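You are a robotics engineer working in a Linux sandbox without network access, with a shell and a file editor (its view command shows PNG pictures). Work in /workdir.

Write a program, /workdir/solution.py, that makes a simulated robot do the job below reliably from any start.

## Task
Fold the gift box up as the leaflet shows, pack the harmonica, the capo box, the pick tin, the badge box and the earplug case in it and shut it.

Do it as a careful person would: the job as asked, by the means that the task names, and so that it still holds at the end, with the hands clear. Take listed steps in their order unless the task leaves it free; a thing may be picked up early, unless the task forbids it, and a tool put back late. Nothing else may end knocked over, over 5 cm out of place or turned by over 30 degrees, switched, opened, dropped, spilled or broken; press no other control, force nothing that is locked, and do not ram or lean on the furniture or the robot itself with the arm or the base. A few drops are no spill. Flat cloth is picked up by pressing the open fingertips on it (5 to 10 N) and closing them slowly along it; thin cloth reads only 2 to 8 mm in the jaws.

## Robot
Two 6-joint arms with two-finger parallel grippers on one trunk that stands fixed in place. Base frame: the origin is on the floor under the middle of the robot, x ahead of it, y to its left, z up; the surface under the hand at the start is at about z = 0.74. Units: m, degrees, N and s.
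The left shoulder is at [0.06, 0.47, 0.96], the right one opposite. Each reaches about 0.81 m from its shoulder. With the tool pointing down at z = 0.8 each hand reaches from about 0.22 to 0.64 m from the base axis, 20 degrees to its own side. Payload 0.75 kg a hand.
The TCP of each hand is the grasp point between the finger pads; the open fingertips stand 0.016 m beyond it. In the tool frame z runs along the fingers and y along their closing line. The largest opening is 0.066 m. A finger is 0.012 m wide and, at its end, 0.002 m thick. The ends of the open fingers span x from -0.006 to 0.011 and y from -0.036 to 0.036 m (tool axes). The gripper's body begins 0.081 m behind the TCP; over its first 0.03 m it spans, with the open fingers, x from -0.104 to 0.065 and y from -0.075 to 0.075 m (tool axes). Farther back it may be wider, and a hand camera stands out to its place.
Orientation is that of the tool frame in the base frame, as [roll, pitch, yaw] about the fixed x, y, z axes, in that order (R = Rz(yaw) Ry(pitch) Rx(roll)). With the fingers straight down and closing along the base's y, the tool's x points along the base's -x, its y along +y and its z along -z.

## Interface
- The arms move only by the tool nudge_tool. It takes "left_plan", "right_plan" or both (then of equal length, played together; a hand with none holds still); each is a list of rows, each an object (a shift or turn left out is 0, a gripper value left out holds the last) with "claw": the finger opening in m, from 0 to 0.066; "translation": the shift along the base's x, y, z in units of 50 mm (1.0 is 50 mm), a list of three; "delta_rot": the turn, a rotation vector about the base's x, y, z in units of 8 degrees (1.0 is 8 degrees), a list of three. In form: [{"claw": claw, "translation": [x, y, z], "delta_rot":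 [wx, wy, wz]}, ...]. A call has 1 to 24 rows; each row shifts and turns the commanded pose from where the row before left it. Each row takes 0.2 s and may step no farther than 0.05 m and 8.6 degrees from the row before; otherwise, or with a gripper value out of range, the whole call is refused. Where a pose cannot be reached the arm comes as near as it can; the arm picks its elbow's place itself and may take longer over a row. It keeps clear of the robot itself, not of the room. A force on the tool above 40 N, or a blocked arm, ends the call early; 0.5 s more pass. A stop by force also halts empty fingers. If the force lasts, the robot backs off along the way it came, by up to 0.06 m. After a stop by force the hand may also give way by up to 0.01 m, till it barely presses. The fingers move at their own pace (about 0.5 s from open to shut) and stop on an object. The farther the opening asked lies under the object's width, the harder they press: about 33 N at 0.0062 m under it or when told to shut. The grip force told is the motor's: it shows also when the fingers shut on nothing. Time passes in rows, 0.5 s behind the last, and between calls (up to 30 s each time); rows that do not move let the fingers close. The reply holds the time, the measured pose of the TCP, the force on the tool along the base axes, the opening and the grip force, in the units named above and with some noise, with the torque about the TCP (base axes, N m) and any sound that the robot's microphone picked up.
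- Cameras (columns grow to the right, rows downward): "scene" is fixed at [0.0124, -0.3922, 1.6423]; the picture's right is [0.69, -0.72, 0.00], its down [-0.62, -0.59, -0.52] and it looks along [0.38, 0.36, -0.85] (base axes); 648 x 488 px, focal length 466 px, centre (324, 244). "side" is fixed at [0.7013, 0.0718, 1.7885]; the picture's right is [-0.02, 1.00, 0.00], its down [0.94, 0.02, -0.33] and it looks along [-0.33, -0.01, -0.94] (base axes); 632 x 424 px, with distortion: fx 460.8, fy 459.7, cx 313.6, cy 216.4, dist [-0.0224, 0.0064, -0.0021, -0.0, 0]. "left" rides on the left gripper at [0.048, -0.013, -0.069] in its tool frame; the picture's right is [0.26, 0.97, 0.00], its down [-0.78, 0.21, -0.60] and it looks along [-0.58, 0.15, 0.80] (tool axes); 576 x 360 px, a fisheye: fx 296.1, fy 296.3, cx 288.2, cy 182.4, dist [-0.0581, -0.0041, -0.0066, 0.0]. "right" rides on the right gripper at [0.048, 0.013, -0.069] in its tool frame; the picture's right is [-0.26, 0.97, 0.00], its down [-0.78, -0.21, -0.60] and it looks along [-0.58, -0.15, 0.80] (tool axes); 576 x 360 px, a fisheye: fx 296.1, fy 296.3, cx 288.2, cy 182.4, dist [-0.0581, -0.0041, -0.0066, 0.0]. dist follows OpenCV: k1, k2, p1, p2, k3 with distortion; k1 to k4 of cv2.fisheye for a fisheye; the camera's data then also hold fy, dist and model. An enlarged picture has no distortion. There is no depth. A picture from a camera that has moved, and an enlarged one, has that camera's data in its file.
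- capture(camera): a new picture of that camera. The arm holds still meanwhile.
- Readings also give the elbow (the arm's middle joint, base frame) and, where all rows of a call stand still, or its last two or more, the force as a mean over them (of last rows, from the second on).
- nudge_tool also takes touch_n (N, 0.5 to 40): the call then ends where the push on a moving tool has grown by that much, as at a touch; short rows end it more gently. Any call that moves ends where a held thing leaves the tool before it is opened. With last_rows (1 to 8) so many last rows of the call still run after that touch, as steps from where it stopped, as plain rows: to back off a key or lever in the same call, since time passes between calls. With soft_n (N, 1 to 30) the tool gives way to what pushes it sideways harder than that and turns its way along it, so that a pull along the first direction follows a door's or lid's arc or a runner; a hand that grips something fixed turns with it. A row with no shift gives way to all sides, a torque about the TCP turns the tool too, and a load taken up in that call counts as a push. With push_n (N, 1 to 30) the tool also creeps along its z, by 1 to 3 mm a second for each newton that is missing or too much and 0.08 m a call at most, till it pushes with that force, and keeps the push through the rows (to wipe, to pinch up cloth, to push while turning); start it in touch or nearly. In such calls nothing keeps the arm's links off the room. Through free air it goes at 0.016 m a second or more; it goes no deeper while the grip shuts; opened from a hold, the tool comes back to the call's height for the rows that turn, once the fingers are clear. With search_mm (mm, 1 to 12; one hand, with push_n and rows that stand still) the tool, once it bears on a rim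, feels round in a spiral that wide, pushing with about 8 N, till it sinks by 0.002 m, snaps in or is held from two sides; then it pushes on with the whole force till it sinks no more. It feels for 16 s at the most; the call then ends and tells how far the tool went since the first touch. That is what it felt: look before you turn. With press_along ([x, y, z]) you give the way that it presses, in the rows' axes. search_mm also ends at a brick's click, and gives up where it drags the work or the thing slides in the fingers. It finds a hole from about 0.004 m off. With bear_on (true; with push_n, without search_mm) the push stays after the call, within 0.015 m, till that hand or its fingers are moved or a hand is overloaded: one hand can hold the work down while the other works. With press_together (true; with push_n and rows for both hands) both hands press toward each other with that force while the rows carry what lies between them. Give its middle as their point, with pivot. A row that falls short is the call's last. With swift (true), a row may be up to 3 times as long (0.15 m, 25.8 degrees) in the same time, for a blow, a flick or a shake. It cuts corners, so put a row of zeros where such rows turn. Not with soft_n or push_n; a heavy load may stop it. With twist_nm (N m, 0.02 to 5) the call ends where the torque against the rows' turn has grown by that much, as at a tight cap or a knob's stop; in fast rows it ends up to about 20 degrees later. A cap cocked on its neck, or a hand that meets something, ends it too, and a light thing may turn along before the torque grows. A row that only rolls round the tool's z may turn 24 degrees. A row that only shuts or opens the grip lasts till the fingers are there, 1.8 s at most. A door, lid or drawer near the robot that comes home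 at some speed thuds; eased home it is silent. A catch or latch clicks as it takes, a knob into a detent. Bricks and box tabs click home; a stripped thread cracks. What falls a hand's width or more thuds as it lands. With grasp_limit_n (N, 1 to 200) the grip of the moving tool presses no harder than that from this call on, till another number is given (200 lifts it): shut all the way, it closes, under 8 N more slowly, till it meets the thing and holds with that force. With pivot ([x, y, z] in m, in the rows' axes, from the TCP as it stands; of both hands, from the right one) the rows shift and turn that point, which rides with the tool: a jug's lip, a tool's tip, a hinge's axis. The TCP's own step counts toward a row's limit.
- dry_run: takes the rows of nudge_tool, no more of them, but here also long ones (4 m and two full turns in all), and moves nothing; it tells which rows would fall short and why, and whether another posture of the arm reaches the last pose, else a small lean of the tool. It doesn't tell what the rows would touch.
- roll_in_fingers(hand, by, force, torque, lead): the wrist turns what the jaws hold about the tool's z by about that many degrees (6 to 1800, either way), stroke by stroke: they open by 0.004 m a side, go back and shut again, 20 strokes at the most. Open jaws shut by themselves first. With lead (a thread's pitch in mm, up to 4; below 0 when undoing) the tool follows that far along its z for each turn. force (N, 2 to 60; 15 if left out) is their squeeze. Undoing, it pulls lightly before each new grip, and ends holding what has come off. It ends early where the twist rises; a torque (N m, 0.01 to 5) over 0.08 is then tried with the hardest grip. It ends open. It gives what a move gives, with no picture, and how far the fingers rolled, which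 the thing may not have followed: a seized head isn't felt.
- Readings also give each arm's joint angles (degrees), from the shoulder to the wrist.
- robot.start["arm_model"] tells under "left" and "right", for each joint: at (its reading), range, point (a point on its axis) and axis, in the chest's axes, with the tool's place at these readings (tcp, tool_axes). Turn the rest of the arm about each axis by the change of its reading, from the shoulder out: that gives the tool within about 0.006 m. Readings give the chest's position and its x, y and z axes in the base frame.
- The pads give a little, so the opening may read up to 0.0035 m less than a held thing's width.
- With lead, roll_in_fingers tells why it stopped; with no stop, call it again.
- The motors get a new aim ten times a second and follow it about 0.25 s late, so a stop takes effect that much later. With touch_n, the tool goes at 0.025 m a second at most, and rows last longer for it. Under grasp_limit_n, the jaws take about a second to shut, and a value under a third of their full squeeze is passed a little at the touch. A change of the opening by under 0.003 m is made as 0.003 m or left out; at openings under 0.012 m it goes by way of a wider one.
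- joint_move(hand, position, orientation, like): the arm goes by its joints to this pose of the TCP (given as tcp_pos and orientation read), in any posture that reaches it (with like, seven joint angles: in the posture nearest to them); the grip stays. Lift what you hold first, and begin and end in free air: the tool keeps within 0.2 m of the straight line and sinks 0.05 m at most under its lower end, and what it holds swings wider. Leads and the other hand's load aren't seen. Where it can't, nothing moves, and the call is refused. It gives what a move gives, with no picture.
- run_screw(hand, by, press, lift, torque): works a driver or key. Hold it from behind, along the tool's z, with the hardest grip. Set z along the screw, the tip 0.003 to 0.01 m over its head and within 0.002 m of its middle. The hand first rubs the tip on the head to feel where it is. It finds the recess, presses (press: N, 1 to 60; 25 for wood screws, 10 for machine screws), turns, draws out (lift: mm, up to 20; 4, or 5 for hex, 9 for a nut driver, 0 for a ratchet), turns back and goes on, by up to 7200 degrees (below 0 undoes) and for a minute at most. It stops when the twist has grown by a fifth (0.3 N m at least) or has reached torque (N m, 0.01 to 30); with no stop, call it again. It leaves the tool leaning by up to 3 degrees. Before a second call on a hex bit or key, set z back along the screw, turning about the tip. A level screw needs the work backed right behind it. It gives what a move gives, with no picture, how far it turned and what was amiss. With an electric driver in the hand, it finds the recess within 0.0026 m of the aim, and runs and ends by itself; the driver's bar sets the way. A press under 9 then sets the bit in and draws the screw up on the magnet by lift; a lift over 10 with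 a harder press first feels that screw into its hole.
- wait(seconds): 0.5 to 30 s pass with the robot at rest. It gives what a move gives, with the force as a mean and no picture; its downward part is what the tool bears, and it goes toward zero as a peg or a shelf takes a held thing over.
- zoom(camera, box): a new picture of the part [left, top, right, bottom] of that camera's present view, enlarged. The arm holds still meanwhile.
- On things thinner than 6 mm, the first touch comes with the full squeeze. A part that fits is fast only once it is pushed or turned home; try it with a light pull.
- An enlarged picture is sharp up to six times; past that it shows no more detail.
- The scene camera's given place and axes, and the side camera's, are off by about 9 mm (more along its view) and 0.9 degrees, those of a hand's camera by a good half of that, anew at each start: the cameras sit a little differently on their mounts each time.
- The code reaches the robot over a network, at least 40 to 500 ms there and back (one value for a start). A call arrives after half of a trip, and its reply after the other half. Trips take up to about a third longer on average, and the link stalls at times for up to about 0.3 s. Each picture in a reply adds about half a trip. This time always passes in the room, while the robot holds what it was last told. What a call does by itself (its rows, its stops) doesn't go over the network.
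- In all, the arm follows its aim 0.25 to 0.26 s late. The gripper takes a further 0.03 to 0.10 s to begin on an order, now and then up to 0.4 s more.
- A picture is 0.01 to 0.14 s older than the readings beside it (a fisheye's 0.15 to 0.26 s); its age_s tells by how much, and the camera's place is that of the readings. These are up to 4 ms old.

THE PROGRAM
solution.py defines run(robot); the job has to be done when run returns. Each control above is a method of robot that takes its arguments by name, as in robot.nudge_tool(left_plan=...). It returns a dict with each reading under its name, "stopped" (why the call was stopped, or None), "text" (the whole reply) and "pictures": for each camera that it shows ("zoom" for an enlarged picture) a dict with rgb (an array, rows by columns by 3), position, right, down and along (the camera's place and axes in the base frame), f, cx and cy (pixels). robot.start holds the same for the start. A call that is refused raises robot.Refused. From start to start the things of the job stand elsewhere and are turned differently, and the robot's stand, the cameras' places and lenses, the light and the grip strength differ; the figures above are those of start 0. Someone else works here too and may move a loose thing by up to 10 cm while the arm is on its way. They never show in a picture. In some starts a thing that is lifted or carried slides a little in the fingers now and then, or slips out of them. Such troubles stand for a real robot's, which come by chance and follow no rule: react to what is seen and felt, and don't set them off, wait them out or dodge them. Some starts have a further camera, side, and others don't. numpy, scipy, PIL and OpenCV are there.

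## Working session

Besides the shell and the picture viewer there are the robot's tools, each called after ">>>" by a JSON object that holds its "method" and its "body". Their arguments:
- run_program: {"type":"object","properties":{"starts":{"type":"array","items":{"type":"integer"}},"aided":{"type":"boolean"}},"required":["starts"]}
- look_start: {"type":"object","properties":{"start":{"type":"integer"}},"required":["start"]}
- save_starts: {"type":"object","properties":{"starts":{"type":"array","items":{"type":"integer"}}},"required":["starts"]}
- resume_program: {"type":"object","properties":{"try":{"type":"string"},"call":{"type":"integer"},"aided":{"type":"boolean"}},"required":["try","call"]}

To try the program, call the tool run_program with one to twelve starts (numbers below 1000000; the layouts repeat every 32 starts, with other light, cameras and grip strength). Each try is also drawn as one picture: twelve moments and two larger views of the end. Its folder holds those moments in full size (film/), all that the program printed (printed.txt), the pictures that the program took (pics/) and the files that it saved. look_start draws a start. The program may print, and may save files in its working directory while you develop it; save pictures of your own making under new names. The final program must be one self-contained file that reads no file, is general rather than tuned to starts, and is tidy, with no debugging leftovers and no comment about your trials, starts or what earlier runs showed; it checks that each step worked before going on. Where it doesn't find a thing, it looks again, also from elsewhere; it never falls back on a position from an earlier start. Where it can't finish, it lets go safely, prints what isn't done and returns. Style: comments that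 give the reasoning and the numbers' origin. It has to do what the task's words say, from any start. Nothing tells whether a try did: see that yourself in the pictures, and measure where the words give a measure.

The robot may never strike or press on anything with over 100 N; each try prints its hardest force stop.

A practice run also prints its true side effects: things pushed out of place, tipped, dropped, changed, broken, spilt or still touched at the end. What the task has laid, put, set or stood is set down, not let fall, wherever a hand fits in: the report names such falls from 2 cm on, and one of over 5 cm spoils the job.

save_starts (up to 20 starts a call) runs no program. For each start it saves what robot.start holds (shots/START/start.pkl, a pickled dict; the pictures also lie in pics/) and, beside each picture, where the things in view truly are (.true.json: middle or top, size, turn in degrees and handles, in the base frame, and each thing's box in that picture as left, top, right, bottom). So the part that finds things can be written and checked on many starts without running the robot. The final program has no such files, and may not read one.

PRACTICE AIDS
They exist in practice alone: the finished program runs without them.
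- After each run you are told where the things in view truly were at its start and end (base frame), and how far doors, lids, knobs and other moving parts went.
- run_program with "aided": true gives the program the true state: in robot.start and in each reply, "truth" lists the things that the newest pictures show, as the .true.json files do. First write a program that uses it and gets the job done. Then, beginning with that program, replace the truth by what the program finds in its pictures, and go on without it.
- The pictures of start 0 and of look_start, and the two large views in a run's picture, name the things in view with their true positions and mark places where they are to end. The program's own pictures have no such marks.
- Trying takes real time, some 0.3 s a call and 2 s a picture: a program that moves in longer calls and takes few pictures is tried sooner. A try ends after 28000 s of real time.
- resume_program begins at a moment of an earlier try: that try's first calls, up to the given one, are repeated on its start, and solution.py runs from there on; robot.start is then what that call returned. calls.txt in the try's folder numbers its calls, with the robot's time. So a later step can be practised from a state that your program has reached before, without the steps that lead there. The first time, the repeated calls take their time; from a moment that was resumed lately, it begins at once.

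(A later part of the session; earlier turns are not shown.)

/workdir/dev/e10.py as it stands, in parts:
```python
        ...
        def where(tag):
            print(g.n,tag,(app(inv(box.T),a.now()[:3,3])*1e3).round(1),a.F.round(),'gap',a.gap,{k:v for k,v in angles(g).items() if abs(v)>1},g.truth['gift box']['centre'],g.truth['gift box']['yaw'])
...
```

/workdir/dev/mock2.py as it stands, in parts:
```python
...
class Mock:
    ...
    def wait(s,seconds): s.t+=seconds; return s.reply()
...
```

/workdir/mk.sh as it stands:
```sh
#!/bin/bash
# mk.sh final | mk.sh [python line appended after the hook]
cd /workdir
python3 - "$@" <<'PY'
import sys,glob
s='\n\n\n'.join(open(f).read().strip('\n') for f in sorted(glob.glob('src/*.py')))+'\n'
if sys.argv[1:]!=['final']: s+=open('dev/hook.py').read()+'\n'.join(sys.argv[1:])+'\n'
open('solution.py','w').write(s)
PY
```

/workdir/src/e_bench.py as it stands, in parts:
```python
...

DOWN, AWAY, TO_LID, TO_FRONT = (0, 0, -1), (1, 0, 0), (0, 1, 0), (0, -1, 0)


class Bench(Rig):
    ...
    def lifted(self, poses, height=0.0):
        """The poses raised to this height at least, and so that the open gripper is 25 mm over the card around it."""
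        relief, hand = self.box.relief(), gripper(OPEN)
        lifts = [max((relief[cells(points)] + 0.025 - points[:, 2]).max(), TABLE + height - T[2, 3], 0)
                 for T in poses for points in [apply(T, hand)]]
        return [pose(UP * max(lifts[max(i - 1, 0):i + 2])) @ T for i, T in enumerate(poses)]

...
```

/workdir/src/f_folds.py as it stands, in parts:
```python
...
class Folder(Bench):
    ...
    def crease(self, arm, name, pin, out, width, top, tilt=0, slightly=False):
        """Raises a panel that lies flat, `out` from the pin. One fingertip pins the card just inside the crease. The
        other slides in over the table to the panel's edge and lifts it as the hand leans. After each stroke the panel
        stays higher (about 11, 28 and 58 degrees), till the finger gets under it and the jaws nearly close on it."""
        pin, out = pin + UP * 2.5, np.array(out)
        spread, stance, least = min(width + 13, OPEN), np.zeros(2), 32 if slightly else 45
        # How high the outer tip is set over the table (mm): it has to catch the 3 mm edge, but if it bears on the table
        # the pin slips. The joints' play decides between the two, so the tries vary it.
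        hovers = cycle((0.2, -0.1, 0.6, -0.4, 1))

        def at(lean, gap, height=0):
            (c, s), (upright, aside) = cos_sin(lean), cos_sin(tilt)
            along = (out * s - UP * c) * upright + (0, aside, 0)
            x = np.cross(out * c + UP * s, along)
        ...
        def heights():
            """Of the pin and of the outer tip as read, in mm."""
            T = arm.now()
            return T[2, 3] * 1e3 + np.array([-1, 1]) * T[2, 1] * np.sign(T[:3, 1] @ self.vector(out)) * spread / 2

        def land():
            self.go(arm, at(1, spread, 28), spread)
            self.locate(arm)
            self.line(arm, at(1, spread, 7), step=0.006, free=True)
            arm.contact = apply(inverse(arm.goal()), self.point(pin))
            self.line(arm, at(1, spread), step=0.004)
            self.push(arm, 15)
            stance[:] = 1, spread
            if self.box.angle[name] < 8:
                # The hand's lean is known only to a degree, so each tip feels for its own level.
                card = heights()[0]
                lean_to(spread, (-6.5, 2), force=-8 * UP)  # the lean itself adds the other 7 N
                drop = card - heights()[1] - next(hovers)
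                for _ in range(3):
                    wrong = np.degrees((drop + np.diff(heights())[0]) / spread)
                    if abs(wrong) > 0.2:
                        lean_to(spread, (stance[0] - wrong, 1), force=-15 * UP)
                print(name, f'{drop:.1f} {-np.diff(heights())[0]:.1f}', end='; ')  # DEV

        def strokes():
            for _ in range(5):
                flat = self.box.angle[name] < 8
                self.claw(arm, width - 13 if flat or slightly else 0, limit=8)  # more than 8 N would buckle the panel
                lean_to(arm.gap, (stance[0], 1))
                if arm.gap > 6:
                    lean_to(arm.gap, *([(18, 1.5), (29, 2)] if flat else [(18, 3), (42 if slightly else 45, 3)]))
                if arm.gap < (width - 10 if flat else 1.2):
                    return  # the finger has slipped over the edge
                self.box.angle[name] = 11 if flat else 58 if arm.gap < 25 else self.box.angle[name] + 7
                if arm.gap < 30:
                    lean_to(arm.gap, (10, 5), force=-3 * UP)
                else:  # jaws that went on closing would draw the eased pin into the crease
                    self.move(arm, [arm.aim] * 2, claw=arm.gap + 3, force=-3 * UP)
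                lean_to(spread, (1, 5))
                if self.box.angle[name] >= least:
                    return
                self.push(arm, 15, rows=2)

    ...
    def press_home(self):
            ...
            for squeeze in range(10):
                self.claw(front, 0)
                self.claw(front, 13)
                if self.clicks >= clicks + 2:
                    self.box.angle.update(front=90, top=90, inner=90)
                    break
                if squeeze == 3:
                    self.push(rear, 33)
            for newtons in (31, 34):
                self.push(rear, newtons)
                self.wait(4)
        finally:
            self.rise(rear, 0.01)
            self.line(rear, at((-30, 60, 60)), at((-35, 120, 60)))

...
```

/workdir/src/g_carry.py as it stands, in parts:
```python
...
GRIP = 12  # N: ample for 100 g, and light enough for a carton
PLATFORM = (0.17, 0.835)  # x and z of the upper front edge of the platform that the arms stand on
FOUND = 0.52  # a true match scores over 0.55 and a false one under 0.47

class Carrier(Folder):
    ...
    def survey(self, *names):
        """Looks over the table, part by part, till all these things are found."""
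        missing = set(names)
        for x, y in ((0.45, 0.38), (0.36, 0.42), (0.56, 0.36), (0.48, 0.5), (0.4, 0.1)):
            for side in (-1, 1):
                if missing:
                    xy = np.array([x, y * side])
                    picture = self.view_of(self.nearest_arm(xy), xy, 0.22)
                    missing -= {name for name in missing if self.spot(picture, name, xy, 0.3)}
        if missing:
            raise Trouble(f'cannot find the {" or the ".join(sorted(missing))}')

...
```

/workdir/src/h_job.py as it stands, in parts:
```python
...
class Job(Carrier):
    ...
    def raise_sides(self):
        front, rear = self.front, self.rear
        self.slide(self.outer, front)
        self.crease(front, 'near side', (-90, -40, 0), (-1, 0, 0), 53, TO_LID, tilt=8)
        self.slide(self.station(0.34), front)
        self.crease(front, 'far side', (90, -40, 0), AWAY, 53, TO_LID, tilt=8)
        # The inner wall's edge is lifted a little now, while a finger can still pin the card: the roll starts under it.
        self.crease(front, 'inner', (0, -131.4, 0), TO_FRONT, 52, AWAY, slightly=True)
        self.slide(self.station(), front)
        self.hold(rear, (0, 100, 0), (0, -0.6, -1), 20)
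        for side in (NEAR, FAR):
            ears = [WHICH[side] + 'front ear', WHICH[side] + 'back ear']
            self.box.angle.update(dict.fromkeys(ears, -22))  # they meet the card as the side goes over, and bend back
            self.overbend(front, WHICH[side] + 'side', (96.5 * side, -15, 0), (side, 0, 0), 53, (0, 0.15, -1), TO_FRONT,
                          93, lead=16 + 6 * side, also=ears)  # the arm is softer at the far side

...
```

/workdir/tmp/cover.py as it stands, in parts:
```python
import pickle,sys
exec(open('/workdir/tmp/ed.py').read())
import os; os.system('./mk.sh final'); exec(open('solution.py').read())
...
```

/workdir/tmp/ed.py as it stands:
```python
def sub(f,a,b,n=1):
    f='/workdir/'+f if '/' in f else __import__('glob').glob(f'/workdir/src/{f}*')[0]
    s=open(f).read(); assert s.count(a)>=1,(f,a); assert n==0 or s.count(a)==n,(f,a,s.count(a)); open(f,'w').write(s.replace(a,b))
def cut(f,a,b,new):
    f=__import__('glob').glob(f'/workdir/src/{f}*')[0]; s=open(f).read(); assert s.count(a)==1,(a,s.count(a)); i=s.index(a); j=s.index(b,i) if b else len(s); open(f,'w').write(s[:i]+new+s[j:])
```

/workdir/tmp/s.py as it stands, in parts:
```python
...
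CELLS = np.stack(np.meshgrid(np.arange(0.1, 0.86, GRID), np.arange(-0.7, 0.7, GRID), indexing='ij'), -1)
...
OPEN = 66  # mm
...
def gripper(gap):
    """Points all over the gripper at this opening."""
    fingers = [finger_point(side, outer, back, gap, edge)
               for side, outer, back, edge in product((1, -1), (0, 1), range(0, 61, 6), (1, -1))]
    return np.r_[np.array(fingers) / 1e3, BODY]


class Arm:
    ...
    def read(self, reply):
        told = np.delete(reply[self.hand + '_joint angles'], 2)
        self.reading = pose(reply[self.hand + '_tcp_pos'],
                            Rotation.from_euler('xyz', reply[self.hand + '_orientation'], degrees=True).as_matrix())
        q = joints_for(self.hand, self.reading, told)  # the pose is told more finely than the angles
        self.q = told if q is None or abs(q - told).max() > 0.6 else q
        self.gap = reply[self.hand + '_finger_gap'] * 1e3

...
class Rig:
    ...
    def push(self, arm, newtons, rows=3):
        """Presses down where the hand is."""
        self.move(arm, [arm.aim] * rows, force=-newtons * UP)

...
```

```bash
cd /workdir && python3 - <<'E'
exec(open('/workdir/tmp/ed.py').read())
sub('f',"""                print(name, f'{drop:.1f} {-np.diff(heights())[0]:.1f}', end='; ')  # DEV
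""","")
sub('f',"32 if slightly else 45","28 if slightly else 45")
sub('f',"self.box.angle[name] + 7","self.box.angle[name] + 5")
sub('f',"""            for newtons in (31, 34):
                self.push(rear, newtons)
                self.wait(4)
""","""            for newtons, seconds in ((31, 5), (34, 14)):
                self.push(rear, newtons)
                self.wait(seconds)
""")
sub('h',"""        # The inner wall's edge is lifted a little now, while a finger can still pin the card: the roll starts under it.
        self.crease(front, 'inner', (0, -131.4, 0), TO_FRONT, 52, AWAY, slightly=True)""","""        # The inner wall's edge is lifted a little now, while a finger can still pin the card: the roll starts under it.
        # The pin stands in the middle of the 7 mm strip between the two walls, or the wrong crease would bend.
        self.crease(front, 'inner', (0, -133.4, 0), TO_FRONT, 52, AWAY, slightly=True)""")
sub('g',"""        \"\"\"Looks over the table, part by part, till all these things are found.\"\"\"
        missing = set(names)
        for x, y in ((0.45, 0.38), (0.36, 0.42), (0.56, 0.36), (0.48, 0.5), (0.4, 0.1)):""","""        \"\"\"Looks over the table till all these things are found. The views overlap where the fingers hide a part.\"\"\"
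        missing = set(names)
        for x, y in ((0.45, 0.38), (0.27, 0.28), (0.58, 0.36), (0.27, 0.42), (0.38, 0.48), (0.5, 0.2), (0.28, 0.1)):""")
sub('g',"""PLATFORM = (0.17, 0.835)  # x and z of the upper front edge of the platform that the arms stand on
""","")
sub('e',"""DOWN, AWAY, TO_LID, TO_FRONT = (0, 0, -1), (1, 0, 0), (0, 1, 0), (0, -1, 0)
""","""DOWN, AWAY, TO_LID, TO_FRONT = (0, 0, -1), (1, 0, 0), (0, 1, 0), (0, -1, 0)
PLATFORM = (0.17, 0.835)  # x and z of the upper front edge of the platform that the arms stand on
""")
sub('e',"""        \"\"\"The poses raised to this height at least, and so that the open gripper is 25 mm over the card around it.\"\"\"
        relief, hand = self.box.relief(), gripper(OPEN)""","""        \"\"\"The poses raised to this height at least, and so that the open gripper is 25 mm over card and platform.\"\"\"
        relief, hand = np.where(CELLS[..., 0] < PLATFORM[0], PLATFORM[1], self.box.relief()), gripper(OPEN)""")
E
./mk.sh; cat mockall.sh; python3 dev/mock2.py 5 11 2>&1 | cut -c1-250
```

```text
#!/bin/bash
cd /workdir; (FAST=1 python3 dev/mock2.py $(seq 0 15) > tmp/m1.txt 2>&1 &  FAST=1 python3 dev/mock2.py $(seq 16 31) > tmp/m2.txt 2>&1; wait)
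python3 - <<'PY'
import re
s=open('/workdir/tmp/m1.txt').read()+open('/workdir/tmp/m2.txt').read()
s=re.sub(r"\d+ !! \['heard: click, click'\]\n","",s); s=re.sub(r"DONE \d+\n +calls (\d+).*",r"ok \1",s); s=re.sub(r"\w+>box:[12]?\d ","",s)
for l in s.split('\n'):
    if 'not done yet' not in l: print(l[:170])
PY
5 pick:9 badg:9 295 !! ['heard: click, click']
harm>box:19 capo>box:9 pick>box:13 badg>box:19 earp>box:9 DONE 686
   calls 686 pics 61 time 1328
     make_room/bring/seek {'lfinger-platform': 3}
     make_room/bring/carry {'lfinger-platform': 6}
     raise_sides/crease/land {'rbar-platform': -3}
     raise_sides/crease/strokes {'rbar-platform': -3, 'rbar-table': -1}
     raise_sides/overbend/go {'right r': -580}
     raise_sides/overbend {'right r': -570}
     roll_front_wall/hold/go {'Lbar-Rd405': 27}
     roll_front_wall/hold/push {'ld405-far side': 2, 'lbar-table': -2, 'lfish-table': 6}
     roll_front_wall/hold/rise {'lbar-table': -1, 'lfish-table': 7, 'ld405-far side': 4, 'ld405-far back ear': 7}
     roll_front_wall/roll/follow {'rfish-near tab': 3, 'rfish-inner': 6}
     roll_front_wall/press_home {'Lfinger-Rfish': 23}
     roll_front_wall/press_home/push {'Lfinger-Rfish': 24, 'Lbar-Rfish': 18, 'lbar-platform': 5, 'lfish-near side': 4}
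     roll_front_wall/press_home/claw {'Lfinger-Rfish': 24}
     roll_front_wall/press_home/rise {'Lbar-Rfish': 19, 'lbar-platform': 6, 'Lfinger-Rfish': 23}
     fold_back_ears/back_ear/go {'lbar-platform': 5}
     fold_back_ears/back_ear {'lbar-platform': 7, 'Ld405-Rbar': 26, 'Ld405-Rmotor': 29, 'Lfish-Rbar': 19}
     fold_wings_and_flap/crease/land {'lbar-platform': 3, 'left r': -567}
     fold_wings_and_flap/crease/strokes {'lbar-platform': 3, 'lbar-table': 0}
     fold_wings_and_flap/slide/drag {'rfish-near side': -1}
     fold_wings_and_flap/hold/push {'rbar-front': 7, 'rbar-top': 5, 'rbar-inner': 7}
     raise_back_wall/slide/drag {'rbar-front': 6, 'rbar-top': 6, 'rbar-inner': 7}
     raise_back_wall/hold/push {'rfish-top': 1, 'rfish-front': 3, 'rfish-inner': 0, 'rfish-near front ear': 3}
     raise_back_wall/lift_lid/go {'lfish-flap': 3}
     raise_back_wall/lift_lid/claw {'lfish-flap': 3}
     raise_back_wall/raise_back {'lfish-flap': -1, 'lmotor-flap': 0, 'lfish-lid': -1, 'lwrist-flap': -2, 'lbar-flap': 2}
     raise_back_wall/rise {'rfish-near front ear': 3, 'rfish-front': 0, 'rfish-top': -1, 'rfish-inner': 1}
     pack/bring/seek {'rfinger-platform': -16}
     pack/bring/carry {'rfinger-platform': -13, 'rfish-platform': 2}
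     shut/close_lid {'Lfinger-Rfinger': 27}
     shut/close_lid/lower {'Lfinger-Rfinger': 27, 'lfish-lid': 2}
11 harm:3 280 !! ['heard: click, click']
harm>box:17 capo>box:5 pick>box:14 badg>box:21 earp>box:7 DONE 671
   calls 671 pics 59 time 1309
     raise_sides/slide/drag {'lfish-platform': -10}
     raise_sides/crease/land {'rbar-platform': -3}
     raise_sides/crease/strokes {'rbar-platform': -3, 'rbar-table': -1}
     raise_sides/overbend/go {'right r': -580}
     raise_sides/overbend {'right r': -570}
     roll_front_wall/hold/go {'Lbar-Rd405': 27}
     roll_front_wall/hold/push {'ld405-far side': 2, 'lbar-table': -2, 'lfish-table': 6}
     roll_front_wall/hold/rise {'lbar-table': -1, 'lfish-table': 7, 'ld405-far side': 4, 'ld405-far back ear': 7}
     roll_front_wall/roll/follow {'rfish-near tab': 3, 'rfish-inner': 6}
     roll_front_wall/press_home {'Lfinger-Rfish': 23}
     roll_front_wall/press_home/push {'Lfinger-Rfish': 24, 'Lbar-Rfish': 18, 'lbar-platform': 5, 'lfish-near side': 4}
     roll_front_wall/press_home/claw {'Lfinger-Rfish': 24}
     roll_front_wall/press_home/rise {'Lbar-Rfish': 19, 'lbar-platform': 6, 'Lfinger-Rfish': 23}
     fold_back_ears/back_ear/go {'lbar-platform': 4}
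     fold_back_ears/back_ear {'lbar-platform': 7, 'Ld405-Rbar': 26, 'Ld405-Rmotor': 29, 'Lfish-Rbar': 18}
     fold_wings_and_flap/crease/land {'lbar-platform': 3, 'left r': -567}
     fold_wings_and_flap/crease/strokes {'lbar-platform': 3, 'lbar-table': 0}
     fold_wings_and_flap/slide/drag {'rfish-near side': -1}
     fold_wings_and_flap/hold/push {'rbar-front': 7, 'rbar-top': 5, 'rbar-inner': 7}
     raise_back_wall/slide/drag {'rbar-front': 6, 'rbar-top': 6, 'rbar-inner': 7}
     raise_back_wall/hold/push {'rfish-top': 1, 'rfish-front': 3, 'rfish-inner': 0, 'rfish-near front ear': 3}
     raise_back_wall/lift_lid/go {'lfish-flap': 3}
     raise_back_wall/lift_lid/claw {'lfish-flap': 3}
     raise_back_wall/raise_back {'lfish-flap': -1, 'lmotor-flap': 0, 'lfish-lid': 0, 'lwrist-flap': -2, 'lbar-flap': 2}
     raise_back_wall/rise {'rfish-near front ear': 3, 'rfish-front': 0, 'rfish-top': -1, 'rfish-inner': 1}
     pack/bring/carry {'rbar-leaflet': 1, 'rfinger-platform': 5}
     pack/bring/seek {'rfinger-platform': 4}
     shut/close_lid {'Lfinger-Rfinger': 27}
     shut/close_lid/lower {'Lfinger-Rfinger': 27, 'lfish-lid': 2}
```

```bash
cd /workdir && cat dev/shape.py
```

```text
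from scipy.spatial import cKDTree
def _box(x0,x1,y0,y1,z0,z1,d=8):
    G=np.stack(np.meshgrid(*[np.linspace(a,b,int((b-a)/d)+2) for a,b in ((x0,x1),(y0,y1),(z0,z1))]),-1).reshape(-1,3)
    return G[(G==[x0,y0,z0]).any(1)|(G==[x1,y1,z1]).any(1)]/1e3
BODY={'bar':_box(-22,22,-75,75,-111,-81),'d405':_box(-104,-20,-22,22,-135,-88),'fish':_box(20,65,-30,30,-100,-62),'motor':_box(-35,35,-35,35,-170,-111)}
def finger_pts(gap):
    P=[]
    for s in (1,-1):
        for d in np.arange(0,97,4.):
            e=min(d,55)
            for x in np.linspace(-5-0.376*e,5+0.18*min(d,70),5):
                for y in (0.106*e,1.9+0.47*e): P.append([x+3.4,s*(gap*500+y),16-d])
    return np.array(P)/1e3
def arm_parts(h,q,gap):
    T,ax,pt=fk(h,q,True); parts={k:(app(T,v),0) for k,v in BODY.items()}; parts['finger']=(app(T,finger_pts(gap)),0)
    parts['wrist']=(np.linspace(pt[4],app(T,[0,0,-0.17]),4),0.035); parts['forearm']=(np.linspace(pt[2],pt[4],30),0.03); parts['upper']=(np.linspace(pt[1],pt[2],30),0.04)
    return parts
def clearances(q,gap):
    P={h:arm_parts(h,q[h],gap[h]) for h in q}; out={}
    for a,(A,ra) in P['left'].items():
        t=cKDTree(A)
        for b,(B,rb) in P['right'].items():
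            if np.linalg.norm(A.mean(0)-B.mean(0))<0.33: out[f'L{a}-R{b}']=t.query(B,distance_upper_bound=0.12)[0].min()-ra-rb
    for h in P:
        for a,(A,r) in P[h].items():
            if a!='upper': out[f'{h[0]}{a}-platform']=np.hypot(np.maximum(A[:,0]-0.17,0),np.maximum(A[:,2]-0.835,0)).min()-r-0.02
            if a!='finger': out[f'{h[0]}{a}-table']=A[:,2].min()-r-0.743
            out[f'{h[0]}{a}-leaflet']=(0.60-A[:,0]+np.maximum(A[:,2]-0.74,0)*0.2+10*(abs(A[:,1])>0.3)+10*(A[:,2]>0.98)).min()-r
    return out
```

```bash
cd /workdir && python3 - <<'E'
exec(open('/workdir/tmp/ed.py').read())
sub('e',"""        relief, hand = np.where(CELLS[..., 0] < PLATFORM[0], PLATFORM[1], self.box.relief()), gripper(OPEN)""",
"""        relief, hand = np.where(CELLS[..., 0] < PLATFORM[0] + 0.02, PLATFORM[1], self.box.relief()), gripper(OPEN)""")
E
./mk.sh; python3 dev/mock2.py 5 2>&1 | grep -E "platform|DONE" | cut -c1-200; ./mockall.sh
```

```text
harm>box:19 capo>box:9 pick>box:13 badg>box:19 earp>box:9 DONE 686
     make_room/bring/seek {'lfinger-platform': 3}
     make_room/bring/carry {'lfinger-platform': 6}
     raise_sides/crease/land {'rbar-platform': -3}
     raise_sides/crease/strokes {'rbar-platform': -3, 'rbar-table': -1}
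     roll_front_wall/press_home/push {'Lfinger-Rfish': 24, 'Lbar-Rfish': 18, 'lbar-platform': 5, 'lfish-near side': 4}
     roll_front_wall/press_home/rise {'Lbar-Rfish': 19, 'lbar-platform': 6, 'Lfinger-Rfish': 23}
     fold_back_ears/back_ear/go {'lbar-platform': 5}
     fold_back_ears/back_ear {'lbar-platform': 7, 'Ld405-Rbar': 26, 'Ld405-Rmotor': 29, 'Lfish-Rbar': 19}
     fold_wings_and_flap/crease/land {'lbar-platform': 3, 'left r': -567}
     fold_wings_and_flap/crease/strokes {'lbar-platform': 3, 'lbar-table': 0}
     pack/bring/seek {'rfinger-platform': 5}
     pack/bring/carry {'rfinger-platform': 6, 'rfish-platform': 2}
0 harm:10 pick:12 capo>box:inf capo:inf PULL capo>box:35 ok 688
1 capo:10 pick:15 badg:6 ok 698
2 capo:18 pick:6 harm>box:inf harm:inf PULL ok 688
3 harm:16 capo:3 badg:inf PULL badg:13 pick>box:35 ok 703
4 capo:13 badg:8 ok 681
5 pick:9 badg:9 ok 686
6 pick:15 ok 669
7 harm:5 capo:9 earp:4 ok 696
8 pick:9 badg:10 harm>box:31 ok 683
9 harm:4 capo:8 badg:8 ok 696
10 capo:15 pick:5 ok 681
11 harm:3 ok 671
12 harm:5 capo:5 badg:14 earp:10 ok 709
13 harm:18 capo:6 pick:3 ok 696
14 capo:13 pick:2 ok 681
15 harm:5 earp:5 ok 683
16 capo:6 pick:12 earp:7 harm>box:132 harm:164 PULL ok 704
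17 pick:11 badg:4 ok 683
18 capo:6 pick:6 badg:10 earp:4 ok 712
19 harm:6 pick:13 badg:10 ok 699
20 badg:14 earp:5 ok 678
     find_all/calib/park {'left r': -594}
21 capo:5 pick:8 ok 681
22 capo:6 earp:17 ok 684
23 harm:8 badg:8 ok 687
24 pick:5 badg:3 ok 681
25 harm:2 pick:8 earp:3 ok 696
26 badg:4 capo>box:inf capo:inf PULL capo>box:43 ok 673
27 capo:12 badg:3 ok 681
28 badg:11 ok 666
29 harm:6 capo:10 pick:5 ok 695
30 pick:7 badg:4 ok 681
31 pick:14 harm>box:30 ok 667
```

>>> {"method": "run_program", "body": {"starts": [37,43,47,51,55,46,49,50,53,54,56,58], "aided": true}}

```text
start 37: the program ran to its end; ended at 1984 s after 915 calls; force stops 0; side effects: none; picture: runs/073_start37/film.png
truly, at the start (base frame, m): gift box middle [0.384, -0.014, 0.741], turned -16.0 degrees; harmonica middle [0.455, -0.48, 0.75], turned -107.0 degrees; gift box inside top [0.384, -0.012, 0.743], turned -16.0 degrees; capo box middle [0.234, -0.354, 0.75], turned 21.0 degrees; pick tin middle [0.454, -0.331, 0.749], turned 71.0 degrees; badge box middle [0.254, 0.323, 0.749], turned -8.0 degrees; earplug case middle [0.374, 0.481, 0.75], turned -135.0 degrees; gift box inner wall middle [0.339, -0.17, 0.741], turned to -0.0 degrees (shut 90.0, open 0.0); gift box wall top middle [0.347, -0.142, 0.741], turned to -0.0 degrees (shut 90.0, open 0.0); gift box front wall middle [0.355, -0.113, 0.741], turned to -0.0 degrees (shut 90.0, open 0.0); gift box right front ear middle [0.474, -0.146, 0.741], turned to -0.0 degrees (shut 90.0, open 0.0); gift box left back ear middle [0.294, 0.119, 0.741], turned to 0.0 degrees (shut 90.0, open 0.0); gift box back wall middle [0.413, 0.085, 0.741], turned to -0.0 degrees (shut 90.0, open 0.0); gift box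 left side middle [0.266, 0.02, 0.741], turned to 0.0 degrees (shut 90.0, open 0.0); gift box left lid wing middle [0.333, 0.214, 0.741], turned to 0.0 degrees (shut 90.0, open 0.0); gift box lid middle [0.44, 0.18, 0.741], turned to 0.0 degrees (shut 90.0, open 0.0)
truly, at the end (base frame, m): gift box middle [0.374, -0.013, 0.741], turned 0.0 degrees; harmonica middle [0.345, -0.056, 0.753], turned -177.0 degrees; gift box inside top [0.374, -0.011, 0.743], turned 0.0 degrees; capo box middle [0.343, 0.035, 0.753], turned 180.0 degrees; pick tin middle [0.424, 0.017, 0.752], turned 2.0 degrees; badge box middle [0.344, -0.015, 0.752], turned 180.0 degrees; earplug case middle [0.433, -0.041, 0.753], turned 110.0 degrees; gift box wall top middle [0.375, -0.087, 0.795], turned to 82.9 degrees (shut 90.0, open 0.0); gift box left front ear middle [0.307, -0.087, 0.768], turned to 89.6 degrees (shut 90.0, open 0.0); gift box front wall middle [0.375, -0.09, 0.768], turned to 89.5 degrees (shut 90.0, open 0.0); gift box inner wall middle [0.375, -0.083, 0.769], turned to 96.3 degrees (shut 90.0, open 0.0); gift box lid flap middle [0.375, -0.078, 0.772], turned to 87.4 degrees (shut 90.0, open 0.0); gift box left back ear middle [0.306, 0.06, 0.768], turned to 89.4 degrees (shut 90.0, open 0.0); gift box right front ear middle [0.442, -0.086, 0.768], turned to 89.6 degrees (shut 90.0, open 0.0); gift box back wall middle [0.374, 0.065, 0.768], turned to 87.7 degrees (shut 90.0, open 0.0); gift box left side middle [0.278, -0.014, 0.768], turned to 89.3 degrees (shut 90.0, open 0.0)
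truly, parts that move: gift box inner wall turns from 90 (shut) to 0 (open) degrees: -0 at the start, -0 to 128 on the way, 96.3 at the end; gift box wall top turns from 90 (shut) to 0 (open) degrees: -0 at the start, -1.3 to 90.2 on the way, 82.9 at the end; gift box front wall turns from 90 (shut) to 0 (open) degrees: -0 at the start, -0.1 to 90.5 on the way, 89.5 at the end; gift box right front ear turns from 90 (shut) to 0 (open) degrees: -0 at the start, -59.1 to 144.5 on the way, 89.6 at the end; gift box left back ear turns from 90 (shut) to 0 (open) degrees: 0 at the start, -65 to 135.9 on the way, 89.4 at the end; gift box back wall turns from 90 (shut) to 0 (open) degrees: -0 at the start, -2.4 to 90.6 on the way, 87.7 at the end; gift box left side turns from 90 (shut) to 0 (open) degrees: 0 at the start, 0 to 158.2 on the way, 89.3 at the end; gift box left lid wing turns from 90 (shut) to 0 (open) degrees: 0 at the start, 0 to 159.4 on the way, 89.7 at the end
[0@0] [1@60] [2@106] [3@340] [4@365] 398 !! ['stopped in row 4 (right hand): the held thing left the tool;']
417 !! ['heard: click, click']
[5@423] [6@456] raise the flap: not done yet
[7@680] slide the box: not done yet
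[8@743] 755 fit 0.00 moved [0. 0.] off [ 1.7 -1.2] 0.7 
[9@765] 780 fit 0.00 moved [0. 0.] off [ 2.4 -2.2] 1.2 
[10@792] [11@817] [12@844] [13@866] DONE 915

start 43: the program ran to its end; ended at 312 s after 182 calls; force stops 0; side effects: none; picture: runs/073_start43/film.png
truly, at the start (base frame, m): gift box middle [0.341, -0.051, 0.741], turned 25.0 degrees; harmonica middle [0.368, -0.439, 0.75], turned 80.0 degrees; gift box inside top [0.34, -0.05, 0.743], turned 25.0 degrees; capo box middle [0.542, -0.295, 0.75], turned -102.0 degrees; pick tin middle [0.255, -0.318, 0.749], turned 55.0 degrees; badge box middle [0.381, 0.385, 0.749], turned 78.0 degrees; earplug case middle [0.469, 0.343, 0.75], turned 127.0 degrees; gift box inner wall middle [0.409, -0.198, 0.741], turned to -0.0 degrees (shut 90.0, open 0.0); gift box right back ear middle [0.409, 0.094, 0.741], turned to 0.0 degrees (shut 90.0, open 0.0); gift box wall top middle [0.397, -0.172, 0.741], turned to -0.0 degrees (shut 90.0, open 0.0); gift box back wall middle [0.297, 0.043, 0.741], turned to -0.0 degrees (shut 90.0, open 0.0); gift box front wall middle [0.384, -0.145, 0.741], turned to -0.0 degrees (shut 90.0, open 0.0); gift box right lid wing middle [0.356, 0.182, 0.741], turned to 0.0 degrees (shut 90.0, open 0.0); gift box lid middle [0.255, 0.131, 0.741], turned to -0.0 degrees (shut 90.0, open 0.0); gift box right side middle [0.452, 0.001, 0.741], turned to -0.0 degrees (shut 90.0, open 0.0); gift box left front ear middle [0.272, -0.196, 0.741], turned to -0.0 degrees (shut 90.0, open 0.0)
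truly, at the end (base frame, m): gift box middle [0.377, -0.06, 0.742], turned 13.0 degrees; harmonica middle [0.378, -0.438, 0.75], turned 0.0 degrees; gift box inside top [0.376, -0.059, 0.743], turned 13.0 degrees; capo box middle [0.542, -0.295, 0.75], turned -102.0 degrees; pick tin middle [0.255, -0.318, 0.749], turned 55.0 degrees; badge box middle [0.381, 0.385, 0.749], turned 78.0 degrees; earplug case middle [0.469, 0.343, 0.75], turned 127.0 degrees; gift box wall top middle [0.406, -0.19, 0.742], turned to -0.0 degrees (shut 90.0, open 0.0); gift box front wall middle [0.399, -0.161, 0.742], turned to 0.0 degrees (shut 90.0, open 0.0); gift box inner wall middle [0.412, -0.219, 0.741], turned to 0.0 degrees (shut 90.0, open 0.0); gift box right front ear middle [0.519, -0.133, 0.742], turned to 0.0 degrees (shut 90.0, open 0.0); gift box left front ear middle [0.279, -0.187, 0.742], turned to 0.0 degrees (shut 90.0, open 0.0); gift box right side middle [0.497, -0.033, 0.742], turned to 0.0 degrees (shut 90.0, open 0.0); gift box left side middle [0.256, -0.087, 0.742], turned to 0.0 degrees (shut 90.0, open 0.0); gift box back wall middle [0.354, 0.04, 0.741], turned to 0.0 degrees (shut 90.0, open 0.0); gift box right back ear middle [0.474, 0.067, 0.742], turned to 0.0 degrees (shut 90.0, open 0.0)
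truly, parts that move: gift box inner wall turns from 90 (shut) to 0 (open) degrees: -0 at the start, -0 to 0.1 on the way, 0 at the end; gift box right back ear turns from 90 (shut) to 0 (open) degrees: 0 at the start, 0 to 0 on the way, 0 at the end; gift box wall top turns from 90 (shut) to 0 (open) degrees: -0 at the start, -0.1 to -0 on the way, -0 at the end; gift box back wall turns from 90 (shut) to 0 (open) degrees: -0 at the start, -0 to -0 on the way, 0 at the end; gift box front wall turns from 90 (shut) to 0 (open) degrees: -0 at the start, -0 to -0 on the way, 0 at the end; gift box right lid wing turns from 90 (shut) to 0 (open) degrees: 0 at the start, 0 to 0 on the way, 0 at the end; gift box lid turns from 90 (shut) to 0 (open) degrees: -0 at the start, -0 to -0 on the way, -0 at the end; gift box right side turns from 90 (shut) to 0 (open) degrees: -0 at the start, -0 to -0 on the way, 0 at the end
[0@0] [1@56] [2@78] slide the box: not done yet
slide the box: not done yet
slide the box: not done yet
slide the box: not done yet
slide the box: not done yet
slide the box: not done yet
TROUBLE raise the sides 182 could not slide the box

start 47: the program ran to its end; ended at 2137 s after 913 calls; force stops 0; side effects: none; picture: runs/073_start47/film.png
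truly, at the start (base frame, m): gift box middle [0.375, -0.082, 0.741], turned -28.0 degrees; harmonica middle [0.345, -0.407, 0.75], turned 31.0 degrees; gift box inside top [0.376, -0.081, 0.743], turned -28.0 degrees; capo box middle [0.364, -0.508, 0.75], turned -171.0 degrees; pick tin middle [0.627, -0.276, 0.749], turned -29.0 degrees; badge box middle [0.29, 0.407, 0.749], turned -104.0 degrees; earplug case middle [0.479, 0.298, 0.75], turned -164.0 degrees; gift box right front ear middle [0.435, -0.231, 0.741], turned to -0.0 degrees (shut 90.0, open 0.0); gift box left back ear middle [0.315, 0.066, 0.741], turned to 0.0 degrees (shut 90.0, open 0.0); gift box inner wall middle [0.298, -0.226, 0.741], turned to -0.0 degrees (shut 90.0, open 0.0); gift box left side middle [0.267, -0.024, 0.741], turned to 0.0 degrees (shut 90.0, open 0.0); gift box wall top middle [0.312, -0.2, 0.741], turned to -0.0 degrees (shut 90.0, open 0.0); gift box front wall middle [0.326, -0.173, 0.741], turned to -0.0 degrees (shut 90.0, open 0.0); gift box right side middle [0.484, -0.14, 0.741], turned to 0.0 degrees (shut 90.0, open 0.0); gift box left lid wing middle [0.373, 0.151, 0.741], turned to 0.0 degrees (shut 90.0, open 0.0); gift box back wall middle [0.424, 0.009, 0.741], turned to -0.0 degrees (shut 90.0, open 0.0)
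truly, at the end (base frame, m): gift box middle [0.384, -0.01, 0.741], turned 0.0 degrees; harmonica middle [0.362, -0.051, 0.753], turned -177.0 degrees; gift box inside top [0.384, -0.008, 0.743], turned 0.0 degrees; capo box middle [0.35, 0.037, 0.753], turned 1.0 degrees; pick tin middle [0.435, 0.022, 0.752], turned -2.0 degrees; badge box middle [0.357, -0.012, 0.752], turned 1.0 degrees; earplug case middle [0.444, -0.042, 0.753], turned -178.0 degrees; gift box wall top middle [0.384, -0.083, 0.795], turned to 89.4 degrees (shut 90.0, open 0.0); gift box left front ear middle [0.317, -0.083, 0.768], turned to 89.6 degrees (shut 90.0, open 0.0); gift box front wall middle [0.384, -0.086, 0.768], turned to 89.5 degrees (shut 90.0, open 0.0); gift box inner wall middle [0.384, -0.079, 0.768], turned to 89.8 degrees (shut 90.0, open 0.0); gift box lid flap middle [0.384, -0.075, 0.772], turned to 87.3 degrees (shut 90.0, open 0.0); gift box left back ear middle [0.316, 0.064, 0.768], turned to 89.5 degrees (shut 90.0, open 0.0); gift box back wall middle [0.384, 0.068, 0.768], turned to 87.6 degrees (shut 90.0, open 0.0); gift box right front ear middle [0.452, -0.083, 0.768], turned to 89.6 degrees (shut 90.0, open 0.0); gift box right back ear middle [0.451, 0.064, 0.768], turned to 89.5 degrees (shut 90.0, open 0.0)
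truly, parts that move: gift box right front ear turns from 90 (shut) to 0 (open) degrees: -0 at the start, -74 to 143.9 on the way, 89.6 at the end; gift box left back ear turns from 90 (shut) to 0 (open) degrees: 0 at the start, -61.4 to 142.6 on the way, 89.5 at the end; gift box inner wall turns from 90 (shut) to 0 (open) degrees: -0 at the start, -0 to 125.6 on the way, 89.8 at the end; gift box left side turns from 90 (shut) to 0 (open) degrees: 0 at the start, 0 to 157 on the way, 89.5 at the end; gift box wall top turns from 90 (shut) to 0 (open) degrees: -0 at the start, -2 to 92.8 on the way, 89.4 at the end; gift box front wall turns from 90 (shut) to 0 (open) degrees: -0 at the start, -0.1 to 90.5 on the way, 89.5 at the end; gift box right side turns from 90 (shut) to 0 (open) degrees: 0 at the start, 0 to 161.1 on the way, 89.6 at the end; gift box left lid wing turns from 90 (shut) to 0 (open) degrees: 0 at the start, 0 to 156.7 on the way, 88.7 at the end
[0@0] [1@60] [2@105] slide the box: not done yet
[3@351] [4@376] 425 !! ['heard: click, click']
[5@431] [6@464] raise the far wing: not done yet
[7@686] [8@732] 747 fit 0.00 moved [0. 0.] off [-3.6  0. ] 0.3 
[9@757] [10@784] [11@810] [12@833] [13@863] DONE 913

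start 51: the program ran to its end; ended at 2310 s after 1024 calls; force stops 2, the hardest at 42 N; side effects: none; picture: runs/073_start51/film.png
truly, at the start (base frame, m): gift box middle [0.413, -0.071, 0.741], turned 22.0 degrees; harmonica middle [0.429, -0.414, 0.75], turned 101.0 degrees; gift box inside top [0.413, -0.069, 0.743], turned 22.0 degrees; capo box middle [0.536, -0.385, 0.75], turned 11.0 degrees; pick tin middle [0.275, -0.324, 0.749], turned -169.0 degrees; badge box middle [0.445, 0.287, 0.749], turned 43.0 degrees; earplug case middle [0.554, 0.402, 0.75], turned -29.0 degrees; gift box lid middle [0.338, 0.116, 0.741], turned to 0.0 degrees (shut 90.0, open 0.0); gift box back wall middle [0.375, 0.025, 0.741], turned to -0.0 degrees (shut 90.0, open 0.0); gift box lid flap middle [0.303, 0.203, 0.741], turned to 0.0 degrees (shut 90.0, open 0.0); gift box right lid wing middle [0.441, 0.161, 0.741], turned to 0.0 degrees (shut 90.0, open 0.0); gift box left lid wing middle [0.233, 0.077, 0.741], turned to 0.0 degrees (shut 90.0, open 0.0); gift box inner wall middle [0.474, -0.221, 0.741], turned to -0.0 degrees (shut 90.0, open 0.0); gift box left front ear middle [0.338, -0.212, 0.741], turned to -0.0 degrees (shut 90.0, open 0.0); gift box right back ear middle [0.489, 0.071, 0.741], turned to 0.0 degrees (shut 90.0, open 0.0); gift box left back ear middle [0.261, -0.022, 0.741], turned to 0.0 degrees (shut 90.0, open 0.0)
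truly, at the end (base frame, m): gift box middle [0.389, -0.014, 0.741], turned 0.0 degrees; harmonica middle [0.359, -0.067, 0.753], turned -180.0 degrees; gift box inside top [0.389, -0.012, 0.743], turned 0.0 degrees; capo box middle [0.349, 0.027, 0.753], turned -3.0 degrees; pick tin middle [0.433, 0.017, 0.752], turned 1.0 degrees; badge box middle [0.359, -0.021, 0.752], turned 0.0 degrees; earplug case middle [0.444, -0.037, 0.753], turned -69.0 degrees; gift box left lid wing middle [0.296, -0.011, 0.781], turned to 89.5 degrees (shut 90.0, open 0.0); gift box left side middle [0.292, -0.014, 0.768], turned to 89.6 degrees (shut 90.0, open 0.0); gift box left back ear middle [0.321, 0.06, 0.768], turned to 89.4 degrees (shut 90.0, open 0.0); gift box lid middle [0.389, -0.006, 0.801], turned to 87.4 degrees (shut 90.0, open 0.0); gift box left front ear middle [0.321, -0.087, 0.768], turned to 89.6 degrees (shut 90.0, open 0.0); gift box wall top middle [0.389, -0.087, 0.795], turned to 90.0 degrees (shut 90.0, open 0.0); gift box lid flap middle [0.389, -0.079, 0.786], turned to 91.1 degrees (shut 90.0, open 0.0); gift box back wall middle [0.388, 0.064, 0.768], turned to 87.2 degrees (shut 90.0, open 0.0); gift box inner wall middle [0.389, -0.083, 0.768], turned to 89.2 degrees (shut 90.0, open 0.0)
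truly, parts that move: gift box lid turns from 90 (shut) to 0 (open) degrees: 0 at the start, -0.7 to 87.6 on the way, 87.4 at the end; gift box back wall turns from 90 (shut) to 0 (open) degrees: -0 at the start, -2 to 90.6 on the way, 87.2 at the end; gift box lid flap turns from 90 (shut) to 0 (open) degrees: 0 at the start, 0 to 128.6 on the way, 91.1 at the end; gift box right lid wing turns from 90 (shut) to 0 (open) degrees: 0 at the start, 0 to 158.9 on the way, 93.8 at the end; gift box left lid wing turns from 90 (shut) to 0 (open) degrees: 0 at the start, 0 to 158.1 on the way, 89.5 at the end; gift box inner wall turns from 90 (shut) to 0 (open) degrees: -0 at the start, -0 to 126.1 on the way, 89.2 at the end; gift box left front ear turns from 90 (shut) to 0 (open) degrees: -0 at the start, -55.1 to 143.7 on the way, 89.6 at the end; gift box right back ear turns from 90 (shut) to 0 (open) degrees: 0 at the start, -44.2 to 152.9 on the way, 91.5 at the end
[0@0] [1@56] [2@99] slide the box: not done yet
163 !! ['stopped in row 3 (right hand): the force on the tool passed ']
raise the near side: stopped in row 3 (right hand): the force on the tool passed its limit at 40 N (the readings are from after the stop); the commanded pose is now the measured one
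raise the near side: not done yet
raise the far side: not done yet
[3@380] [4@405] 451 !! ['heard: click, click']
[5@457] [6@490] slide the box: not done yet
raise the far wing: not done yet
raise the far wing: not done yet
raise the far wing: not done yet
raise the flap: not done yet
[7@770] [8@816] 831 fit 0.00 moved [0. 0.] off [-8.2  1. ] 0.5 
[9@840] [10@864] [11@890] [12@917] [13@941] shut the lid: not done yet
shut the lid: not done yet
shut the lid: not done yet
1015 !! ['stopped in row 3 (right hand): the force on the tool passed ']
shut the lid: stopped in row 3 (right hand): the force on the tool passed its limit at 42 N (the readings are from after the stop); the commanded pose is now the measured one
shut the lid: not done yet
TROUBLE shut the box 1024 could not shut the lid

start 55: the program ran to its end; ended at 1837 s after 883 calls; force stops 0; side effects: none; picture: runs/073_start55/film.png
truly, at the start (base frame, m): gift box middle [0.388, -0.06, 0.741], turned -4.0 degrees; harmonica middle [0.428, -0.369, 0.75], turned -20.0 degrees; gift box inside top [0.388, -0.059, 0.743], turned -4.0 degrees; capo box middle [0.598, -0.346, 0.75], turned 98.0 degrees; pick tin middle [0.325, -0.477, 0.749], turned 149.0 degrees; badge box middle [0.291, 0.298, 0.749], turned 172.0 degrees; earplug case middle [0.473, 0.441, 0.75], turned -24.0 degrees; gift box inner wall middle [0.375, -0.222, 0.741], turned to -0.0 degrees (shut 90.0, open 0.0); gift box left back ear middle [0.273, 0.051, 0.741], turned to 0.0 degrees (shut 90.0, open 0.0); gift box wall top middle [0.378, -0.193, 0.741], turned to -0.0 degrees (shut 90.0, open 0.0); gift box left lid wing middle [0.291, 0.152, 0.741], turned to 0.0 degrees (shut 90.0, open 0.0);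 gift box front wall middle [0.38, -0.163, 0.741], turned to -0.0 degrees (shut 90.0, open 0.0); gift box left front ear middle [0.257, -0.153, 0.741], turned to -0.0 degrees (shut 90.0, open 0.0); gift box back wall middle [0.395, 0.043, 0.741], turned to -0.0 degrees (shut 90.0, open 0.0); gift box left side middle [0.265, -0.051, 0.741], turned to 0.0 degrees (shut 90.0, open 0.0); gift box lid middle [0.403, 0.14, 0.741], turned to 0.0 degrees (shut 90.0, open 0.0)
truly, at the end (base frame, m): gift box middle [0.372, -0.015, 0.741], turned 0.0 degrees; harmonica middle [0.341, -0.057, 0.753], turned 179.0 degrees; gift box inside top [0.372, -0.013, 0.743], turned 0.0 degrees; capo box middle [0.338, 0.03, 0.753], turned -3.0 degrees; pick tin middle [0.422, 0.017, 0.752], turned 0.0 degrees; badge box middle [0.342, -0.019, 0.752], turned 0.0 degrees; earplug case middle [0.432, -0.045, 0.753], turned -118.0 degrees; gift box wall top middle [0.372, -0.088, 0.795], turned to 87.8 degrees (shut 90.0, open 0.0); gift box left front ear middle [0.305, -0.088, 0.768], turned to 89.6 degrees (shut 90.0, open 0.0); gift box front wall middle [0.372, -0.091, 0.768], turned to 89.5 degrees (shut 90.0, open 0.0); gift box inner wall middle [0.372, -0.084, 0.769], turned to 91.4 degrees (shut 90.0, open 0.0); gift box lid flap middle [0.372, -0.08, 0.772], turned to 87.4 degrees (shut 90.0, open 0.0); gift box left back ear middle [0.305, 0.059, 0.768], turned to 89.4 degrees (shut 90.0, open 0.0); gift box right front ear middle [0.44, -0.088, 0.768], turned to 89.6 degrees (shut 90.0, open 0.0); gift box back wall middle [0.372, 0.063, 0.768], turned to 87.6 degrees (shut 90.0, open 0.0); gift box left side middle [0.275, -0.015, 0.768], turned to 89.3 degrees (shut 90.0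, open 0.0)
truly, parts that move: gift box inner wall turns from 90 (shut) to 0 (open) degrees: -0 at the start, -0 to 127.6 on the way, 91.4 at the end; gift box left back ear turns from 90 (shut) to 0 (open) degrees: 0 at the start, -63.5 to 137.7 on the way, 89.4 at the end; gift box wall top turns from 90 (shut) to 0 (open) degrees: -0 at the start, -0.2 to 91.4 on the way, 87.8 at the end; gift box left lid wing turns from 90 (shut) to 0 (open) degrees: 0 at the start, 0 to 156.7 on the way, 89.8 at the end; gift box front wall turns from 90 (shut) to 0 (open) degrees: -0 at the start, -0.1 to 90.5 on the way, 89.5 at the end; gift box left front ear turns from 90 (shut) to 0 (open) degrees: -0 at the start, -63.2 to 142.9 on the way, 89.6 at the end; gift box back wall turns from 90 (shut) to 0 (open) degrees: -0 at the start, -2.2 to 90.6 on the way, 87.6 at the end; gift box left side turns from 90 (shut) to 0 (open) degrees: 0 at the start, 0 to 157.7 on the way, 89.3 at the end
[0@0] [1@60] [2@102] slide the box: not done yet
[3@350] [4@375] 422 !! ['heard: click, click']
[5@428] [6@461] [7@665] [8@711] [9@736] [10@761] [11@785] [12@812] [13@834] DONE 883

start 46: the program ran to its end; ended at 2190 s after 971 calls; force stops 1, the hardest at 50 N; side effects: none; picture: runs/073_start46/film.png
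truly, at the start (base frame, m): gift box middle [0.45, -0.046, 0.741], turned 0.0 degrees; harmonica middle [0.602, -0.294, 0.75], turned 70.0 degrees; gift box inside top [0.45, -0.044, 0.743], turned 0.0 degrees; capo box middle [0.415, -0.333, 0.75], turned -49.0 degrees; pick tin middle [0.323, -0.424, 0.749], turned -166.0 degrees; badge box middle [0.508, 0.413, 0.749], turned -138.0 degrees; earplug case middle [0.592, 0.328, 0.75], turned -113.0 degrees; gift box left front ear middle [0.328, -0.149, 0.741], turned to -0.0 degrees (shut 90.0, open 0.0); gift box left side middle [0.327, -0.047, 0.741], turned to 0.0 degrees (shut 90.0, open 0.0); gift box front wall middle [0.451, -0.149, 0.741], turned to -0.0 degrees (shut 90.0, open 0.0); gift box wall top middle [0.451, -0.179, 0.741], turned to -0.0 degrees (shut 90.0, open 0.0); gift box left lid wing middle [0.337, 0.158, 0.741], turned to 0.0 degrees (shut 90.0, open 0.0); gift box inner wall middle [0.451, -0.209, 0.741], turned to -0.0 degrees (shut 90.0, open 0.0); gift box left back ear middle [0.326, 0.056, 0.741], turned to 0.0 degrees (shut 90.0, open 0.0); gift box lid middle [0.449, 0.155, 0.741], turned to 0.0 degrees (shut 90.0, open 0.0); gift box back wall middle [0.449, 0.057, 0.741], turned to -0.0 degrees (shut 90.0, open 0.0)
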